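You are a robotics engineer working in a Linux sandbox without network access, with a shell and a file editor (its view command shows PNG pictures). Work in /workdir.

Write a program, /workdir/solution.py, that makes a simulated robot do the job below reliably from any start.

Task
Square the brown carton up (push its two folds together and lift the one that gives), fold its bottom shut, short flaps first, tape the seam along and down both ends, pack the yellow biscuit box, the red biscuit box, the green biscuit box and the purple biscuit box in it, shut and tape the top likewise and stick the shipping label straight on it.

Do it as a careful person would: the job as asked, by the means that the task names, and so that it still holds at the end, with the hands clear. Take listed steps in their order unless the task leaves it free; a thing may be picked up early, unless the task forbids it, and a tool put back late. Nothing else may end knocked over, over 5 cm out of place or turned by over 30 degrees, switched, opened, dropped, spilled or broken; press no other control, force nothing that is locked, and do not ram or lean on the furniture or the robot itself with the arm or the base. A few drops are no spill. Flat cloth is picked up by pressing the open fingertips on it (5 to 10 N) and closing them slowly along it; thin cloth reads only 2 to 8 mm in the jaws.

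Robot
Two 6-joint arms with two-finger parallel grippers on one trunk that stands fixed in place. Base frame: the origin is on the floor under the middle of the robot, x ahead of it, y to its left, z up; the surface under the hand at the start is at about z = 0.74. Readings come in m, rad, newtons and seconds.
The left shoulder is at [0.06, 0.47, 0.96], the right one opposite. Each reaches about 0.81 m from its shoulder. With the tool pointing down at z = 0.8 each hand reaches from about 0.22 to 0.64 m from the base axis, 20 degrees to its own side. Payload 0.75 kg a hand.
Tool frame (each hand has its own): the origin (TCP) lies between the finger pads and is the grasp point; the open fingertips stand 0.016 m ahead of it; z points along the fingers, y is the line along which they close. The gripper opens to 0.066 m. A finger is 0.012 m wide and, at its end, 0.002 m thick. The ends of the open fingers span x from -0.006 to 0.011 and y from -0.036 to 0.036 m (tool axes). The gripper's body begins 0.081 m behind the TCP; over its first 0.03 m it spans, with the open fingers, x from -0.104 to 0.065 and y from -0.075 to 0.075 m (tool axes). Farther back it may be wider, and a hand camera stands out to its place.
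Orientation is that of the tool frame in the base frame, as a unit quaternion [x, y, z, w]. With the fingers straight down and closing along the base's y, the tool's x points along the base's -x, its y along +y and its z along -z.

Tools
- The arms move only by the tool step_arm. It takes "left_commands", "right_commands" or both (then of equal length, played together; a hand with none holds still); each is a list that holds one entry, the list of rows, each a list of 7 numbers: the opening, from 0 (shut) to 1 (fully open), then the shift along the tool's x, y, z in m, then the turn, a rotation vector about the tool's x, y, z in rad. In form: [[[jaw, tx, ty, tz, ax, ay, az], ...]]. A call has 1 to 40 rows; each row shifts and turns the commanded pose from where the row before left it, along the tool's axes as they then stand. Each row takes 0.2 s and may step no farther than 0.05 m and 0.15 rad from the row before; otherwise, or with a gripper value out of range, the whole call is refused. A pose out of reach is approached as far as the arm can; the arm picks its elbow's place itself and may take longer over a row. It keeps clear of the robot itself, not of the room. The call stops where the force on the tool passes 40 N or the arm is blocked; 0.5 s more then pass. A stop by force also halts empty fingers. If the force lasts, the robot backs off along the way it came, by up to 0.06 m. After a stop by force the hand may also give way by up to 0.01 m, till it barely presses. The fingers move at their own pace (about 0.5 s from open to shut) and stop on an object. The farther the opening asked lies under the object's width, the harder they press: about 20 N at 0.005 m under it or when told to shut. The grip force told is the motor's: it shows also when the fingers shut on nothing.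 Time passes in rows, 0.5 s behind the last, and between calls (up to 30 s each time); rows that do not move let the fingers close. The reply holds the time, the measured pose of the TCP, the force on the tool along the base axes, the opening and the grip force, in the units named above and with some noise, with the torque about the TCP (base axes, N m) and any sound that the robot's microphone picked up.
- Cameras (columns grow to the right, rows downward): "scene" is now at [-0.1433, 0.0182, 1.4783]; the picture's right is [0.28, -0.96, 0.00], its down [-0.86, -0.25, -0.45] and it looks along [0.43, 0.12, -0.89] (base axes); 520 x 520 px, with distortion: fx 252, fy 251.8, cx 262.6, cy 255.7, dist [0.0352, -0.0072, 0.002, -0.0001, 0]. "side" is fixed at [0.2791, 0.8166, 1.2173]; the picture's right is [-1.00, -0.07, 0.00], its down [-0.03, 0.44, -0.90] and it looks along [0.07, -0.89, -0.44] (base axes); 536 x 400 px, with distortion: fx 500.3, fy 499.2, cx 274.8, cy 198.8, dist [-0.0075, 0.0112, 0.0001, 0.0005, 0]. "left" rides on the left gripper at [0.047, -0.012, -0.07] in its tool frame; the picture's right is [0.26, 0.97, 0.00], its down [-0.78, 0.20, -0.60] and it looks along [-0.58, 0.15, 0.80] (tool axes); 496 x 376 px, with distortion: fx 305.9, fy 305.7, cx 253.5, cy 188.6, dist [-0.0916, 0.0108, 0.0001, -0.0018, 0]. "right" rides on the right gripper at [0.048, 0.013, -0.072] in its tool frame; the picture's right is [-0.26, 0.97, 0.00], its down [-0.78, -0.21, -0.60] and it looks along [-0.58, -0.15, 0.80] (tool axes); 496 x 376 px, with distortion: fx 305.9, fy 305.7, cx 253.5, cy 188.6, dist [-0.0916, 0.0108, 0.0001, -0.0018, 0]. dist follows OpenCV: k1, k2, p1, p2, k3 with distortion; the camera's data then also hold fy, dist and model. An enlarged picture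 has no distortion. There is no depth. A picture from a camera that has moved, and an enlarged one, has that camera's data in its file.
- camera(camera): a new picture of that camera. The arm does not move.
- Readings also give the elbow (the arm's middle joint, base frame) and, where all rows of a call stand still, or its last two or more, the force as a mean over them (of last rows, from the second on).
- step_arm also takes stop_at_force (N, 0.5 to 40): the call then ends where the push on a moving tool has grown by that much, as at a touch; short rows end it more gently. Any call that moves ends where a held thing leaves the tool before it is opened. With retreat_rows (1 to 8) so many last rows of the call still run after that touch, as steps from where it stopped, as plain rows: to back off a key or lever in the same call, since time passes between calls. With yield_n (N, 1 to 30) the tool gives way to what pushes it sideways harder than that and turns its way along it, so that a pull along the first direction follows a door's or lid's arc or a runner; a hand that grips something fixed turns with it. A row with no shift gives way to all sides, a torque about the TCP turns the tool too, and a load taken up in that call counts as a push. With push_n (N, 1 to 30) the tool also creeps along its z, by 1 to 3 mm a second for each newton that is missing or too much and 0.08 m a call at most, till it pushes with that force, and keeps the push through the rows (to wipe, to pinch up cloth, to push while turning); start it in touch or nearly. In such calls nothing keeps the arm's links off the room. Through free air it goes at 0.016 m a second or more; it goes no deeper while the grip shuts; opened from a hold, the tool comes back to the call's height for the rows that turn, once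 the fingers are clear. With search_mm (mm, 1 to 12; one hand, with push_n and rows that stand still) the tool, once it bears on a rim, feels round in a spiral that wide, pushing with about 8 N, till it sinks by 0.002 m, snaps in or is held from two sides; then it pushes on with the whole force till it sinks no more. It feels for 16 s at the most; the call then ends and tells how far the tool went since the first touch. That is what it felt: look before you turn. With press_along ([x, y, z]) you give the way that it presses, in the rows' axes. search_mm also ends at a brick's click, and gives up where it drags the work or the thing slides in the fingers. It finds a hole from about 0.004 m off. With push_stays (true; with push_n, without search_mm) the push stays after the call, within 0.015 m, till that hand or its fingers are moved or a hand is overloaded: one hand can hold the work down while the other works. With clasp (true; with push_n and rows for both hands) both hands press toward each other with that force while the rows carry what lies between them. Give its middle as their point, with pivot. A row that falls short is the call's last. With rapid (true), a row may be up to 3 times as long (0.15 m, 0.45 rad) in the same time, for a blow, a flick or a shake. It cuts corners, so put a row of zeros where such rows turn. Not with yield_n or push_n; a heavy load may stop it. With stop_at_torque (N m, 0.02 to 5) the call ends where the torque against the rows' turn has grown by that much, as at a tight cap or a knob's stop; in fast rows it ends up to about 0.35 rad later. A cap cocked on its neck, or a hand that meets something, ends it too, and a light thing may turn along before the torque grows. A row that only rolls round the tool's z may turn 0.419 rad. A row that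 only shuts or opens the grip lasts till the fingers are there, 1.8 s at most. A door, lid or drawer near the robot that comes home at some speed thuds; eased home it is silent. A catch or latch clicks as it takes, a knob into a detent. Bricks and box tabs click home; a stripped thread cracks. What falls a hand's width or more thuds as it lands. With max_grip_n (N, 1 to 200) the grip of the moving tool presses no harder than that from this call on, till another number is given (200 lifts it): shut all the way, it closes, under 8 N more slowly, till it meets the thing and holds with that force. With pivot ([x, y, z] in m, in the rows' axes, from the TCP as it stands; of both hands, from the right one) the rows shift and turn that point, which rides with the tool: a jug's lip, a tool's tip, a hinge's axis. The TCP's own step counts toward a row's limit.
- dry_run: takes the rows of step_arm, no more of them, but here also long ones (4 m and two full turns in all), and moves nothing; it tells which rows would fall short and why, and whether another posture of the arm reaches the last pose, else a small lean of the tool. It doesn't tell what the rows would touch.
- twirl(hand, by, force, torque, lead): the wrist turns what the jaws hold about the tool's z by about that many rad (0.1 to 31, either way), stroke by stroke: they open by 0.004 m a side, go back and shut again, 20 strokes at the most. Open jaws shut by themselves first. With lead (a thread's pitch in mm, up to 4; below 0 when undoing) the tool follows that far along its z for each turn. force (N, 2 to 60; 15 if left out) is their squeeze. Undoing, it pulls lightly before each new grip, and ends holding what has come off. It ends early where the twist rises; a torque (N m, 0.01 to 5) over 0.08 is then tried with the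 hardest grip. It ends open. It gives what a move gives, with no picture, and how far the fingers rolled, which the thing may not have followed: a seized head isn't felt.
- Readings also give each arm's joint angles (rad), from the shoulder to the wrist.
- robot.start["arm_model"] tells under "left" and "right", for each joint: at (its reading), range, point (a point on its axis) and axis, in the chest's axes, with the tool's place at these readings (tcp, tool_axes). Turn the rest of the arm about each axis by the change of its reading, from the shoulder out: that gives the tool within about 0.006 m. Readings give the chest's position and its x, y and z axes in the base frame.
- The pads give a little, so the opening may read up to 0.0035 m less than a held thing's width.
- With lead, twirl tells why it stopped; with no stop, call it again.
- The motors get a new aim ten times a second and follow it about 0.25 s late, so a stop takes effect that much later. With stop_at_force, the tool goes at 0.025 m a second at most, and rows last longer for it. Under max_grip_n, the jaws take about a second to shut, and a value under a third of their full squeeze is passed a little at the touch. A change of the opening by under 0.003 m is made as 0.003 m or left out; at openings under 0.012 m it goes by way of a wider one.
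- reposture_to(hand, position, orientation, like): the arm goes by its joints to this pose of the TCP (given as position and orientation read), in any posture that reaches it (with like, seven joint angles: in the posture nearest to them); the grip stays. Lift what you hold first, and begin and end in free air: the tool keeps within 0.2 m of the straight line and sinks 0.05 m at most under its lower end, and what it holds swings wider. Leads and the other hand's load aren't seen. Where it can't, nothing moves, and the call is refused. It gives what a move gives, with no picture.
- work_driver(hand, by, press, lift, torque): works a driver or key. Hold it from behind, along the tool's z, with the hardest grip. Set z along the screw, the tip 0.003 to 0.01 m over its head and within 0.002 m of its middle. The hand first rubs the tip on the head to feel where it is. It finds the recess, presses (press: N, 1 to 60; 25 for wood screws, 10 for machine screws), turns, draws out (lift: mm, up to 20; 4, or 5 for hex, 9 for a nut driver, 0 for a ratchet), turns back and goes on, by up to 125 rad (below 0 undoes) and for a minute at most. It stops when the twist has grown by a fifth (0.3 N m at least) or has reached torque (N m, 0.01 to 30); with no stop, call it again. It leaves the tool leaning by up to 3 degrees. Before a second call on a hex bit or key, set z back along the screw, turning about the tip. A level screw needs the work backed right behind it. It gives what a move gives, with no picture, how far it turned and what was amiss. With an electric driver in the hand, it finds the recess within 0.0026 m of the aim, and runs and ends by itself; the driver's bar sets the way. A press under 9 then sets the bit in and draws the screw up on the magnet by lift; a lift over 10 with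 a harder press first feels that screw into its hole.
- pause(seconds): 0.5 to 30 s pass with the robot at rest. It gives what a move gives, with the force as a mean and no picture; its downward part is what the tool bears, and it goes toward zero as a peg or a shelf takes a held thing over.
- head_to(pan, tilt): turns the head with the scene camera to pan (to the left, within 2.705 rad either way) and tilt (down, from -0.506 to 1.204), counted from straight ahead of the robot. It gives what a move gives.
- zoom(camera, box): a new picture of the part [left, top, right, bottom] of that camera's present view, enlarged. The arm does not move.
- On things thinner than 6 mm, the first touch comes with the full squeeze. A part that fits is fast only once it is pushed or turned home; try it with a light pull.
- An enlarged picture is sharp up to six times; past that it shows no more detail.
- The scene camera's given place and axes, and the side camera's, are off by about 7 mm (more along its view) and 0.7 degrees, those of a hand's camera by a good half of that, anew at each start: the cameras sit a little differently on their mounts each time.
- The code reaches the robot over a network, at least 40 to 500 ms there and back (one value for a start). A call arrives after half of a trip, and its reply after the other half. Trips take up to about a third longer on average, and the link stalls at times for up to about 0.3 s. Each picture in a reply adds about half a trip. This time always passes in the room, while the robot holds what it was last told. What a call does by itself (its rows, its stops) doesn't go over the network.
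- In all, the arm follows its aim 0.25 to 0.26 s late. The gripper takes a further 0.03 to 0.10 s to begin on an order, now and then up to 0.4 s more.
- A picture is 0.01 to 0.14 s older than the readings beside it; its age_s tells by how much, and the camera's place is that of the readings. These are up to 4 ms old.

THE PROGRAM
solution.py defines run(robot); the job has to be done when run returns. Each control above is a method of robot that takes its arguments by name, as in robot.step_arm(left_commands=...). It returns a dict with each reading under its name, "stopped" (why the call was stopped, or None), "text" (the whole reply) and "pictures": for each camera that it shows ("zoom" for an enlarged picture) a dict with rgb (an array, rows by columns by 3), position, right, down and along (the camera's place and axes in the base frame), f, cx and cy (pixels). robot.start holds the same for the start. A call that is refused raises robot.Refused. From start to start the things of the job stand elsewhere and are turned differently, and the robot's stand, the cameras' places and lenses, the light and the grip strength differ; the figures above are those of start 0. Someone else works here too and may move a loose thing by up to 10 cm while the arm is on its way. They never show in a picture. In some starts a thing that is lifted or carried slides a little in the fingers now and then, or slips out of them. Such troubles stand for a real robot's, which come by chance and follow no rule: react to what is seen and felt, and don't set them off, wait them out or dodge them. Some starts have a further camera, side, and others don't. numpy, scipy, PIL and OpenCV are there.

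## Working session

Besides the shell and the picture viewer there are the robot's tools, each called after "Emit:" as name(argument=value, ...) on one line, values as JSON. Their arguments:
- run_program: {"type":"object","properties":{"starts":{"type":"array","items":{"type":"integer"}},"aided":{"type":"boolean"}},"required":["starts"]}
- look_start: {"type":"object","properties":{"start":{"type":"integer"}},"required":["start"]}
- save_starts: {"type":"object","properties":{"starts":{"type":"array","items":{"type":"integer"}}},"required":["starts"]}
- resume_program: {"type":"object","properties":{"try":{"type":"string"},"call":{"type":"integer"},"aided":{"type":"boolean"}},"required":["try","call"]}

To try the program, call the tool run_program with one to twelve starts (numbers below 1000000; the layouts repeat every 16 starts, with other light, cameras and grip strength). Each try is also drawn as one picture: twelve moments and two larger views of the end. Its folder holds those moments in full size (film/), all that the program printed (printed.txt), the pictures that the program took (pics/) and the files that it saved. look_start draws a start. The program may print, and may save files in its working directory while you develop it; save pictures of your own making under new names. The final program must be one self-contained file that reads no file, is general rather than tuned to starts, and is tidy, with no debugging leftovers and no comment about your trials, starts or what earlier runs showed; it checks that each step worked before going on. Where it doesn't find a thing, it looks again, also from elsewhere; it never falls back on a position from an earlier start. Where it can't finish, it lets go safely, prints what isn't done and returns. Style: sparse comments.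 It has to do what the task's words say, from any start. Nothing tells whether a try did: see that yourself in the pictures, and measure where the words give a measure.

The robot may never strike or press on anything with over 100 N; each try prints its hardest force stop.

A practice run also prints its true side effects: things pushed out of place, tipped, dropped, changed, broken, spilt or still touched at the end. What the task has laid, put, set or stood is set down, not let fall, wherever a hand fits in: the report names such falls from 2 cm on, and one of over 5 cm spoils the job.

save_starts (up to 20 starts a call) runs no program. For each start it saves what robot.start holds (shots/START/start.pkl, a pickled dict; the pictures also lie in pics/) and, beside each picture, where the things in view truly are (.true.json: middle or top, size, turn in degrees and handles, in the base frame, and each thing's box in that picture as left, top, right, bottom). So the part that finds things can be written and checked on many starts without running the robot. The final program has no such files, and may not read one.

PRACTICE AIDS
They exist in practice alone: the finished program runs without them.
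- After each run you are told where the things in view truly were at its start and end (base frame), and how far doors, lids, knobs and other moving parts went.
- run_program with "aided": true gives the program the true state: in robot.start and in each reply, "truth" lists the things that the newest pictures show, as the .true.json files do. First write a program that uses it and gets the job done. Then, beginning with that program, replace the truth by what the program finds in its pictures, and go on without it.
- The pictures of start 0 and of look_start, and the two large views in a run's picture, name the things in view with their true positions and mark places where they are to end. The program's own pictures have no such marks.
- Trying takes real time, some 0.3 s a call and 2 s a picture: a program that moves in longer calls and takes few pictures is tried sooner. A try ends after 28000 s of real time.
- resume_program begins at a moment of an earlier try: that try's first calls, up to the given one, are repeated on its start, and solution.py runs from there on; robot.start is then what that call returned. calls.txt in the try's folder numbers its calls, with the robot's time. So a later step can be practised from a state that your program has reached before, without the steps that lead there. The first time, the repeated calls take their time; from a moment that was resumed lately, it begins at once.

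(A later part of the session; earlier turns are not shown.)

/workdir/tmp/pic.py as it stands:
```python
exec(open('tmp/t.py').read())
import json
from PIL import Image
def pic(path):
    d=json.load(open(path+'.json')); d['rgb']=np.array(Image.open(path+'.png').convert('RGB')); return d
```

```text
truly, at the start (base frame, m): brown carton middle [0.364, -0.065, 0.742], turned -101.0 degrees; yellow biscuit box middle [0.561, -0.026, 0.756], turned -134.0 degrees; brown carton inside top [0.325, -0.057, 0.811], turned -101.0 degrees; red biscuit box middle [0.371, 0.125, 0.756], turned -65.0 degrees; green biscuit box middle [0.526, -0.167, 0.756], turned -2.0 degrees; purple biscuit box middle [0.511, -0.259, 0.756], turned 1.0 degrees; shipping label middle [0.496, 0.124, 0.815], turned -85.0 degrees; brown carton left bottom flap middle [0.296, -0.018, 0.748], turned to 0.0 degrees (shut 90.0, open 0.0); brown carton left wall middle [0.37, -0.033, 0.748], turned to 2.0 degrees (shut 90.0, open 0.0); label feeder middle [0.533, 0.127, 0.777], turned -85.0 degrees; brown carton back wall middle [0.338, -0.197, 0.75], turned to 178.0 degrees (shut 90.0, open 0.0); brown carton back top flap middle [0.416, -0.213, 0.75], turned to 0.0 degrees (shut 90.0, open 0.0); brown carton front bottom flap middle [0.285, -0.049, 0.742], turned to 0.0 degrees (shut 90.0, open 0.0); cashew cookie middle [0.341, 0.287, 0.759], turned 4.0 degrees; chocolate tart middle [0.283, 0.287, 0.759], turned -90.0 degrees; brown carton left top flap middle [0.445, -0.048, 0.748], turned to 0.0 degrees (shut 90.0, open 0.0)
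truly, at the end (base frame, m): brown carton middle [0.433, 0.004, 0.787], turned -60.0 degrees; yellow biscuit box middle [0.353, 0.04, 0.764], turned -150.0 degrees; brown carton inside top [0.373, -0.03, 0.748], turned -60.0 degrees; red biscuit box middle [0.388, -0.012, 0.76], turned -151.0 degrees; green biscuit box middle [0.42, -0.073, 0.764], turned 22.0 degrees; purple biscuit box middle [0.384, -0.024, 0.793], turned -151.0 degrees; shipping label middle [0.342, -0.046, 0.835], turned -150.0 degrees; tiffin handle middle [0.32, 0.545, 0.769], turned -90.0 degrees; black thumb nut middle [0.25, 0.513, 0.749], turned -90.0 degrees; cashew cookie middle [0.283, 0.403, 0.759], turned -90.0 degrees; baked pineapple tart middle [0.341, 0.403, 0.759], turned 51.0 degrees; baked pineapple tart middle [0.283, 0.345, 0.759], turned 4.0 degrees; chocolate tart middle [0.399, 0.403, 0.759], turned 4.0 degrees; chocolate tart middle [0.341, 0.345, 0.759], turned -43.0 degrees; red tape gun middle [0.387, -0.384, 0.769], turned 0.0 degrees; tiffin carrier base middle [0.44, 0.55, 0.803], turned -90.0 degrees
truly, parts that move: brown carton left bottom flap turns from 90 (shut) to 0 (open) degrees: 0 at the start, -1 to 142.4 on the way, 89.7 at the end; brown carton left wall turns from 90 (shut) to 0 (open) degrees: 2 at the start, 2 to 135 on the way, 90.3 at the end; brown carton back wall turns from 90 (shut) to 0 (open) degrees: 178 at the start, 45 to 178 on the way, 89.7 at the end; brown carton back top flap turns from 90 (shut) to 0 (open) degrees: 0 at the start, -0.8 to 90.4 on the way, 90.3 at the end; brown carton front bottom flap turns from 90 (shut) to 0 (open) degrees: 0 at the start, -0.6 to 90.4 on the way, 90 at the end; brown carton left top flap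 turns from 90 (shut) to 0 (open) degrees: 0 at the start, -0.1 to 134.6 on the way, 90 at the end; brown carton back bottom flap turns from 90 (shut) to 0 (open) degrees: 0 at the start, -0.8 to 90.4 on the way, 90 at the end; brown carton front top flap turns from 90 (shut) to 0 (open) degrees: 0 at the start, -74 to 90.4 on the way, 90 at the end
Done.

start 115: the program ran to its end; ended at 1654 s after 741 calls; force stops 0; side effects: none; picture: runs/137_start115/film.png
truly, at the start (base frame, m): brown carton middle [0.33, 0.002, 0.742], turned -90.0 degrees; yellow biscuit box middle [0.529, 0.051, 0.756], turned -179.0 degrees; brown carton inside top [0.29, 0.002, 0.811], turned -90.0 degrees; red biscuit box middle [0.515, -0.021, 0.756], turned -1.0 degrees; green biscuit box middle [0.515, -0.105, 0.756], turned 1.0 degrees; purple biscuit box middle [0.541, -0.204, 0.756], turned 139.0 degrees; shipping label middle [0.433, 0.2, 0.815], turned -90.0 degrees; brown carton back wall middle [0.33, -0.132, 0.75], turned to 178.0 degrees (shut 90.0, open 0.0); red tape gun middle [0.383, -0.327, 0.769], turned 0.0 degrees; brown carton back top flap middle [0.41, -0.132, 0.75], turned to 0.0 degrees (shut 90.0, open 0.0); brown carton left wall middle [0.33, 0.035, 0.748], turned to 2.0 degrees (shut 90.0, open 0.0); brown carton back bottom flap middle [0.25, -0.132, 0.75], turned to 0.0 degrees (shut 90.0, open 0.0); label feeder middle [0.471, 0.2, 0.777], turned -90.0 degrees; brown carton left bottom flap middle [0.254, 0.035, 0.748], turned to 0.0 degrees (shut 90.0, open 0.0); brown carton left top flap middle [0.406, 0.035, 0.748], turned to 0.0 degrees (shut 90.0, open 0.0); brown carton front bottom flap middle [0.25, 0.002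, 0.742], turned to 0.0 degrees (shut 90.0, open 0.0)
truly, at the end (base frame, m): brown carton middle [0.431, 0.002, 0.787], turned -61.0 degrees; yellow biscuit box middle [0.354, 0.034, 0.764], turned -149.0 degrees; brown carton inside top [0.371, -0.032, 0.748], turned -61.0 degrees; red biscuit box middle [0.388, -0.016, 0.76], turned 27.0 degrees; green biscuit box middle [0.417, -0.077, 0.764], turned 24.0 degrees; purple biscuit box middle [0.386, -0.024, 0.793], turned 26.0 degrees; shipping label middle [0.34, -0.047, 0.835], turned -150.0 degrees; cashew cookie middle [0.283, 0.453, 0.759], turned -90.0 degrees; tiffin handle middle [0.32, 0.595, 0.769], turned -90.0 degrees; baked pineapple tart middle [0.341, 0.453, 0.759], turned 51.0 degrees; black thumb nut middle [0.25, 0.563, 0.749], turned -90.0 degrees; baked pineapple tart middle [0.283, 0.395, 0.759], turned 4.0 degrees; chocolate tart middle [0.341, 0.395, 0.759], turned -43.0 degrees; chocolate tart middle [0.399, 0.453, 0.759], turned 4.0 degrees; chocolate tart middle [0.283, 0.337, 0.759], turned -90.0 degrees; chocolate tart middle [0.399, 0.395, 0.759], turned 51.0 degrees
truly, parts that move: brown carton back wall turns from 90 (shut) to 0 (open) degrees: 178 at the start, 45 to 178 on the way, 89.8 at the end; brown carton back top flap turns from 90 (shut) to 0 (open) degrees: 0 at the start, -0.6 to 90.4 on the way, 90.4 at the end; brown carton left wall turns from 90 (shut) to 0 (open) degrees: 2 at the start, 2 to 135 on the way, 90.2 at the end; brown carton back bottom flap turns from 90 (shut) to 0 (open) degrees: 0 at the start, -0.7 to 90.4 on the way, 90 at the end; brown carton left bottom flap turns from 90 (shut) to 0 (open) degrees: 0 at the start, -1.4 to 142.6 on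 the way, 89.7 at the end; brown carton left top flap turns from 90 (shut) to 0 (open) degrees: 0 at the start, -0.7 to 134.6 on the way, 90 at the end; brown carton front bottom flap turns from 90 (shut) to 0 (open) degrees: 0 at the start, -1.2 to 90.4 on the way, 90 at the end; brown carton front top flap turns from 90 (shut) to 0 (open) degrees: 0 at the start, -74.4 to 90.4 on the way, 90 at the end
Done.

start 116: the program ran to its end; ended at 1577 s after 826 calls; force stops 0; side effects: none; picture: runs/137_start116/film.png
truly, at the start (base frame, m): brown carton middle [0.38, -0.048, 0.742], turned -90.0 degrees; yellow biscuit box middle [0.381, 0.138, 0.756], turned 106.0 degrees; brown carton inside top [0.34, -0.048, 0.811], turned -90.0 degrees; red biscuit box middle [0.577, -0.03, 0.756], turned 4.0 degrees; green biscuit box middle [0.578, -0.138, 0.756], turned 176.0 degrees; purple biscuit box middle [0.565, -0.239, 0.756], turned -2.0 degrees; shipping label middle [0.483, 0.15, 0.815], turned -90.0 degrees; label feeder middle [0.521, 0.15, 0.777], turned -90.0 degrees; cashew cookie middle [0.391, 0.287, 0.759], turned 4.0 degrees; cashew cookie middle [0.449, 0.287, 0.759], turned 51.0 degrees; chocolate tart middle [0.333, 0.287, 0.759], turned -90.0 degrees; brown carton left wall middle [0.38, -0.015, 0.748], turned to 2.0 degrees (shut 90.0, open 0.0); brown carton left top flap middle [0.456, -0.015, 0.748], turned to 0.0 degrees (shut 90.0, open 0.0); brown carton left bottom flap middle [0.304, -0.015, 0.748], turned to 0.0 degrees (shut 90.0, open 0.0); brown carton back wall middle [0.38, -0.182, 0.75], turned to 178.0 degrees (shut 90.0, open 0.0); brown carton right wall middle [0.38, -0.215, 0.744], turned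 to 2.0 degrees (shut 90.0, open 0.0)
truly, at the end (base frame, m): brown carton middle [0.43, 0.001, 0.787], turned -62.0 degrees; yellow biscuit box middle [0.353, 0.039, 0.764], turned -154.0 degrees; brown carton inside top [0.369, -0.032, 0.748], turned -62.0 degrees; red biscuit box middle [0.384, -0.019, 0.76], turned 21.0 degrees; green biscuit box middle [0.418, -0.075, 0.764], turned -156.0 degrees; purple biscuit box middle [0.386, -0.024, 0.793], turned 27.0 degrees; shipping label middle [0.34, -0.048, 0.835], turned -152.0 degrees; tiffin handle middle [0.37, 0.545, 0.769], turned -90.0 degrees; black thumb nut middle [0.3, 0.513, 0.749], turned -90.0 degrees; cashew cookie middle [0.333, 0.403, 0.759], turned -90.0 degrees; baked pineapple tart middle [0.391, 0.403, 0.759], turned 51.0 degrees; baked pineapple tart middle [0.333, 0.345, 0.759], turned 4.0 degrees; chocolate tart middle [0.391, 0.345, 0.759], turned -43.0 degrees; chocolate tart middle [0.449, 0.403, 0.759], turned 4.0 degrees; red tape gun middle [0.428, -0.381, 0.769], turned -7.0 degrees; yellow tiffin tier middle [0.345, 0.7, 0.755], turned 0.0 degrees
truly, parts that move: brown carton left wall turns from 90 (shut) to 0 (open) degrees: 2 at the start, 2 to 135 on the way, 90.1 at the end; brown carton left top flap turns from 90 (shut) to 0 (open) degrees: 0 at the start, -0.5 to 134.5 on the way, 90 at the end; brown carton left bottom flap turns from 90 (shut) to 0 (open) degrees: 0 at the start, 0 to 142.1 on the way, 89.7 at the end; brown carton back wall turns from 90 (shut) to 0 (open) degrees: 178 at the start, 45 to 178 on the way, 89.9 at the end; brown carton right wall turns from 90 (shut) to 0 (open) degrees: 2 at the start, 2 to 135 on the way, 90.1 at the end; brown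 carton back top flap turns from 90 (shut) to 0 (open) degrees: 0 at the start, -0.3 to 90.4 on the way, 90.4 at the end; brown carton right top flap turns from 90 (shut) to 0 (open) degrees: -0 at the start, -0 to 134.7 on the way, 90 at the end; brown carton right bottom flap turns from 90 (shut) to 0 (open) degrees: -0 at the start, -0.2 to 141.8 on the way, 89.7 at the end
While packing the boxes: the yellow box has been moved.
Done.

start 117: the program ran to its end; ended at 1687 s after 828 calls; force stops 0; side effects: none; picture: runs/137_start117/film.png
truly, at the start (base frame, m): brown carton middle [0.33, -0.098, 0.742], turned -90.0 degrees; yellow biscuit box middle [0.515, -0.037, 0.756], turned 2.0 degrees; brown carton inside top [0.29, -0.098, 0.811], turned -90.0 degrees; red biscuit box middle [0.515, -0.121, 0.756], turned -1.0 degrees; green biscuit box middle [0.515, -0.205, 0.756], turned 1.0 degrees; purple biscuit box middle [0.498, -0.303, 0.756], turned 60.0 degrees; shipping label middle [0.433, 0.1, 0.815], turned -90.0 degrees; red tape gun middle [0.383, -0.427, 0.769], turned 0.0 degrees; brown carton right top flap middle [0.406, -0.265, 0.744], turned to -0.0 degrees (shut 90.0, open 0.0); brown carton right wall middle [0.33, -0.265, 0.744], turned to 2.0 degrees (shut 90.0, open 0.0); brown carton back top flap middle [0.41, -0.232, 0.75], turned to 0.0 degrees (shut 90.0, open 0.0); brown carton back wall middle [0.33, -0.232, 0.75], turned to 178.0 degrees (shut 90.0, open 0.0); label feeder middle [0.471, 0.1, 0.777], turned -90.0 degrees; brown carton right bottom flap middle [0.254, -0.265, 0.744], turned to -0.0 degrees (shut 90.0, open 0.0); brown carton back bottom flap middle [0.25, -0.232, 0.75], turned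 to 0.0 degrees (shut 90.0, open 0.0); cashew cookie middle [0.341, 0.237, 0.759], turned 4.0 degrees
truly, at the end (base frame, m): brown carton middle [0.418, 0.004, 0.787], turned -60.0 degrees; yellow biscuit box middle [0.344, 0.035, 0.764], turned 31.0 degrees; brown carton inside top [0.358, -0.031, 0.748], turned -60.0 degrees; red biscuit box middle [0.377, -0.015, 0.76], turned 29.0 degrees; green biscuit box middle [0.407, -0.077, 0.764], turned 23.0 degrees; purple biscuit box middle [0.377, -0.025, 0.793], turned 30.0 degrees; shipping label middle [0.331, -0.046, 0.835], turned -152.0 degrees; tiffin handle middle [0.32, 0.495, 0.769], turned -90.0 degrees; black thumb nut middle [0.25, 0.463, 0.749], turned -90.0 degrees; red tape gun middle [0.376, -0.431, 0.769], turned -11.0 degrees; cashew cookie middle [0.283, 0.353, 0.759], turned -90.0 degrees; baked pineapple tart middle [0.341, 0.353, 0.759], turned 51.0 degrees; yellow tiffin tier middle [0.295, 0.65, 0.755], turned 0.0 degrees; tiffin carrier base middle [0.44, 0.5, 0.803], turned -90.0 degrees; chocolate tart middle [0.399, 0.353, 0.759], turned 4.0 degrees; baked pineapple tart middle [0.283, 0.295, 0.759], turned 4.0 degrees
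truly, parts that move: brown carton right top flap turns from 90 (shut) to 0 (open) degrees: -0 at the start, -0.6 to 134.8 on the way, 90 at the end; brown carton right wall turns from 90 (shut) to 0 (open) degrees: 2 at the start, 2 to 135 on the way, 90 at the end; brown carton back top flap turns from 90 (shut) to 0 (open) degrees: 0 at the start, -0.3 to 90.4 on the way, 90.3 at the end; brown carton back wall turns from 90 (shut) to 0 (open) degrees: 178 at the start, 45 to 178 on the way, 90 at the end; brown carton right bottom flap turns from 90 (shut) to 0 (open) degrees: -0 at the start, -0.9 to 141.5 on the way, 89.7 at the end; brown carton back bottom flap turns from 90 (shut) to 0 (open) degrees: 0 at the start, -0.3 to 90.4 on the way, 90 at the end; brown carton left top flap turns from 90 (shut) to 0 (open) degrees: 0 at the start, 0 to 134.6 on the way, 90 at the end; brown carton left wall turns from 90 (shut) to 0 (open) degrees: 2 at the start, 2 to 135 on the way, 90 at the end
Done.

start 118: the program ran to its end; ended at 1822 s after 878 calls; force stops 1, the hardest at 50 N; side effects: none; picture: runs/137_start118/film.png
truly, at the start (base frame, m): brown carton middle [0.367, -0.024, 0.742], turned -114.0 degrees; yellow biscuit box middle [0.523, 0.175, 0.756], turned 85.0 degrees; brown carton inside top [0.331, -0.008, 0.811], turned -114.0 degrees; red biscuit box middle [0.538, 0.074, 0.756], turned -81.0 degrees; green biscuit box middle [0.541, -0.069, 0.756], turned -31.0 degrees; purple biscuit box middle [0.534, -0.194, 0.756], turned -35.0 degrees; shipping label middle [0.345, 0.192, 0.815], turned -82.0 degrees; brown carton back wall middle [0.313, -0.147, 0.75], turned to 178.0 degrees (shut 90.0, open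 0.0); brown carton back top flap middle [0.386, -0.179, 0.75], turned to 0.0 degrees (shut 90.0, open 0.0); brown carton back bottom flap middle [0.239, -0.115, 0.75], turned to 0.0 degrees (shut 90.0, open 0.0); brown carton right bottom flap middle [0.23, -0.146, 0.744], turned to -0.0 degrees (shut 90.0, open 0.0); label feeder middle [0.382, 0.197, 0.777], turned -82.0 degrees; brown carton front top flap middle [0.44, -0.056, 0.742], turned to 0.0 degrees (shut 90.0, open 0.0); brown carton left wall middle [0.38, 0.006, 0.748], turned to 2.0 degrees (shut 90.0, open 0.0); brown carton front bottom flap middle [0.294, 0.009, 0.742], turned to 0.0 degrees (shut 90.0, open 0.0); brown carton left top flap middle [0.45, -0.024, 0.748], turned to 0.0 degrees (shut 90.0, open 0.0)
truly, at the end (base frame, m): brown carton middle [0.424, 0.008, 0.787], turned -55.0 degrees; yellow biscuit box middle [0.347, 0.032, 0.764], turned 35.0 degrees; brown carton inside top [0.368, -0.032, 0.748], turned -55.0 degrees; red biscuit box middle [0.383, -0.013, 0.76], turned 34.0 degrees; green biscuit box middle [0.42, -0.069, 0.764], turned 29.0 degrees; purple biscuit box middle [0.382, -0.021, 0.793], turned -146.0 degrees; shipping label middle [0.396, -0.013, 0.835], turned -147.0 degrees; cashew cookie middle [0.283, 0.453, 0.759], turned -90.0 degrees; tiffin handle middle [0.32, 0.595, 0.769], turned -90.0 degrees; baked pineapple tart middle [0.341, 0.453, 0.759], turned 51.0 degrees; black thumb nut middle [0.25, 0.563, 0.749], turned -90.0 degrees; baked pineapple tart middle [0.283, 0.395, 0.759], turned 4.0 degrees; chocolate tart middle [0.341, 0.395, 0.759], turned -43.0 degrees; chocolate tart middle [0.399, 0.453, 0.759], turned 4.0 degrees; chocolate tart middle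 [0.283, 0.337, 0.759], turned -90.0 degrees; chocolate tart middle [0.399, 0.395, 0.759], turned 51.0 degrees
truly, parts that move: brown carton back wall turns from 90 (shut) to 0 (open) degrees: 178 at the start, 45 to 178 on the way, 90.1 at the end; brown carton back top flap turns from 90 (shut) to 0 (open) degrees: 0 at the start, -1.3 to 90.4 on the way, 90.1 at the end; brown carton back bottom flap turns from 90 (shut) to 0 (open) degrees: 0 at the start, -0.4 to 90.4 on the way, 90 at the end; brown carton right bottom flap turns from 90 (shut) to 0 (open) degrees: -0 at the start, -0 to 141.3 on the way, 89.7 at the end; brown carton front top flap turns from 90 (shut) to 0 (open) degrees: 0 at the start, -75.5 to 90.4 on the way, 90.1 at the end; brown carton left wall turns from 90 (shut) to 0 (open) degrees: 2 at the start, 2 to 135 on the way, 89.9 at the end; brown carton front bottom flap turns from 90 (shut) to 0 (open) degrees: 0 at the start, -2.3 to 90.4 on the way, 90 at the end; brown carton left top flap turns from 90 (shut) to 0 (open) degrees: 0 at the start, -2.2 to 134.6 on the way, 89.8 at the end
While squaring the carton: stopped in row 6 (left hand): the force on the tool passed its limit at 50 N (the readings are from after the stop); the commanded pose is now the measured one.
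While packing the boxes: the green box has been moved.
Done.

start 119: the program ran to its end; ended at 1565 s after 842 calls; force stops 0; side effects: none; picture: runs/137_start119/film.png
truly, at the start (base frame, m): brown carton middle [0.325, -0.01, 0.742], turned -97.0 degrees; yellow biscuit box middle [0.514, 0.019, 0.756], turned 14.0 degrees; brown carton inside top [0.286, -0.005, 0.811], turned -97.0 degrees; red biscuit box middle [0.551, -0.077, 0.756], turned 19.0 degrees; green biscuit box middle [0.513, -0.158, 0.756], turned 5.0 degrees; purple biscuit box middle [0.552, -0.249, 0.756], turned -69.0 degrees; shipping label middle [0.49, 0.141, 0.815], turned -67.0 degrees; brown carton back top flap middle [0.388, -0.154, 0.75], turned to 0.0 degrees (shut 90.0, open 0.0); brown carton back wall middle [0.309, -0.144, 0.75], turned to 178.0 degrees (shut 90.0, open 0.0); brown carton back bottom flap middle [0.229, -0.135, 0.75], turned to 0.0 degrees (shut 90.0, open 0.0); brown carton front top flap middle [0.404, -0.02, 0.742], turned to 0.0 degrees (shut 90.0, open 0.0); brown carton left top flap middle [0.404, 0.013, 0.748], turned to 0.0 degrees (shut 90.0, open 0.0); red tape gun middle [0.395, -0.387, 0.769], turned -1.0 degrees; brown carton left wall middle [0.329, 0.022, 0.748], turned to 2.0 degrees (shut 90.0, open 0.0); brown carton left bottom flap middle [0.253, 0.031, 0.748], turned to 0.0 degrees (shut 90.0, open 0.0); brown carton front bottom flap middle [0.245, -0.001, 0.742], turned to 0.0 degrees (shut 90.0, open 0.0)
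truly, at the end (base frame, m): brown carton middle [0.438, 0.01, 0.787], turned -61.0 degrees; yellow biscuit box middle [0.365, 0.043, 0.764], turned 33.0 degrees; brown carton inside top [0.378, -0.024, 0.748], turned -61.0 degrees; red biscuit box middle [0.399, -0.013, 0.76], turned 27.0 degrees; green biscuit box middle [0.421, -0.076, 0.764], turned 22.0 degrees; purple biscuit box middle [0.395, -0.015, 0.793], turned -152.0 degrees; shipping label middle [0.348, -0.037, 0.835], turned -151.0 degrees; tiffin handle middle [0.32, 0.545, 0.769], turned -90.0 degrees; black thumb nut middle [0.25, 0.513, 0.749], turned -90.0 degrees; cashew cookie middle [0.283, 0.403, 0.759], turned -90.0 degrees; baked pineapple tart middle [0.341, 0.403, 0.759], turned 51.0 degrees; baked pineapple tart middle [0.283, 0.345, 0.759], turned 4.0 degrees; chocolate tart middle [0.399, 0.403, 0.759], turned 4.0 degrees; chocolate tart middle [0.341, 0.345, 0.759], turned -43.0 degrees; red tape gun middle [0.374, -0.392, 0.769], turned -1.0 degrees; chocolate tart middle [0.399, 0.345, 0.759], turned 51.0 degrees
truly, parts that move: brown carton back top flap turns from 90 (shut) to 0 (open) degrees: 0 at the start, -0.6 to 90.4 on the way, 90.3 at the end; brown carton back wall turns from 90 (shut) to 0 (open) degrees: 178 at the start, 45 to 178 on the way, 89.9 at the end; brown carton back bottom flap turns from 90 (shut) to 0 (open) degrees: 0 at the start, -0.6 to 90.5 on the way, 90 at the end; brown carton front top flap turns from 90 (shut) to 0 (open) degrees: 0 at the start, -74.1 to 90.4 on the way, 89.9 at the end; brown carton left top flap turns from 90 (shut) to 0 (open) degrees: 0 at the start, -1.6 to 134.6 on the way, 90 at the end; brown carton left wall turns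 from 90 (shut) to 0 (open) degrees: 2 at the start, 2 to 135 on the way, 90.1 at the end; brown carton left bottom flap turns from 90 (shut) to 0 (open) degrees: 0 at the start, -1.8 to 142.6 on the way, 89.7 at the end; brown carton front bottom flap turns from 90 (shut) to 0 (open) degrees: 0 at the start, -0.3 to 90.5 on the way, 90 at the end
Done.
```

```bash
cd /workdir && python3 sheet.py 137 108 110 112 113 114 115 116 117 118 119; cat sheet.py; cat tmp/rp.py
```

```text
# python3 sheet.py RUN [starts]: bottom seam, its ends, top seam, its ends, label -> tmp/m.png
import sys,glob,json,os,numpy as np
from PIL import Image,ImageDraw
run=sys.argv[1]; dirs=sorted(glob.glob(f'/workdir/runs/{run}_start*'),key=lambda d:int(d.split('start')[1]))
if len(sys.argv)>2: dirs=[d for d in dirs if d.split('start')[1] in sys.argv[2:]]
W,H=170,130; rows=[]
for d in dirs:
    fs=sorted(glob.glob(d+'/pics/*.png'),key=lambda f:int(os.path.basename(f).split('_')[0])); row=[]
    for a,b,c in zip(fs,fs[1:],fs[2:]):
        if a.endswith('zoom.png') and b.endswith('left.png') and c.endswith('right.png') and int(os.path.basename(b).split('_')[0])>250: row.append((a,b,c))
    rows.append((d.split('start')[1],[f for t in (row[:1]+row[1:][-1:] if len(row)<3 else [row[-2] if int(os.path.basename(row[-1][0]).split('_')[0])-int(os.path.basename(row[-2][0]).split('_')[0])>250 else row[0],row[-1]]) for f in t]+[fs[-1]],len(row)))
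im=Image.new('RGB',(7*W,H*len(rows)))
for r,(s,fs,n) in enumerate(rows):
    for c,f in enumerate(fs):
        p=Image.open(f).convert('RGB'); w,h=p.size
        p=p.crop((0,int(.12*h),w,int(.88*h))) if 'zoom' in f else p.crop((int(.2*w),int(.12*h),int(.8*w),int(.72*h)))
        im.paste(p.resize((W,H),Image.LANCZOS),(c*W,r*H))
    ImageDraw.Draw(im).text((2,r*H),f'{s} n={n}',fill='yellow')
im.save('/workdir/tmp/m.png')
exec(open('tmp/pic.py').read())
import glob, os
class Tape:
    """replays pictures of a run"""
    def __init__(s, run):
        s.dir=f'runs/{run}/pics/'; s.files=sorted(f[:-4] for f in glob.glob(s.dir+'*.png')); s.k=0; s.hold=None
        s.start={'pictures':{h:pic(s.dir+'000_'+h) for h in ('left','right','scene')}}
        s.files=[f for f in s.files if not os.path.basename(f).startswith('000')]
    def head_to(s,**k): pass
    def nxt(s,kind):
        if s.hold: return pic(s.hold)
        while not s.files[s.k].endswith(kind): s.k+=1
        s.k+=1; return pic(s.files[s.k-1])
    def camera(s,camera): return {'pictures':{camera:s.nxt(camera)}}
    def zoom(s,**k): return {'pictures':{'zoom':s.nxt('zoom')}}
def sight_of(run):
    s=Sight.__new__(Sight); s.robot=t=Tape(run); s.grey={}; s.seen={}; s.last={}
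    s.screens=lambda *b:[DECK,PLATE[0]]
    sc=[f for f in t.files if f.endswith('scene')]
    t.k=t.files.index(sc[-1]) if len(sc)==1 else 0
    s.align_head(); return s
def view_of(s,n): return View(pic(s.robot.dir+f'{n:03d}_zoom'),s.fix,s.grey['scene'])
def draw(v,parts,out):
    im=np.clip(v.rgb*110,0,255).astype(np.uint8).copy()
    for u,w in v.outline(parts,[DECK,PLATE[0]])[2]: cv2.circle(im,(int(round(u)),int(round(w))),1,(0,255,255),-1)
    cv2.imwrite(out,im[...,::-1])
```

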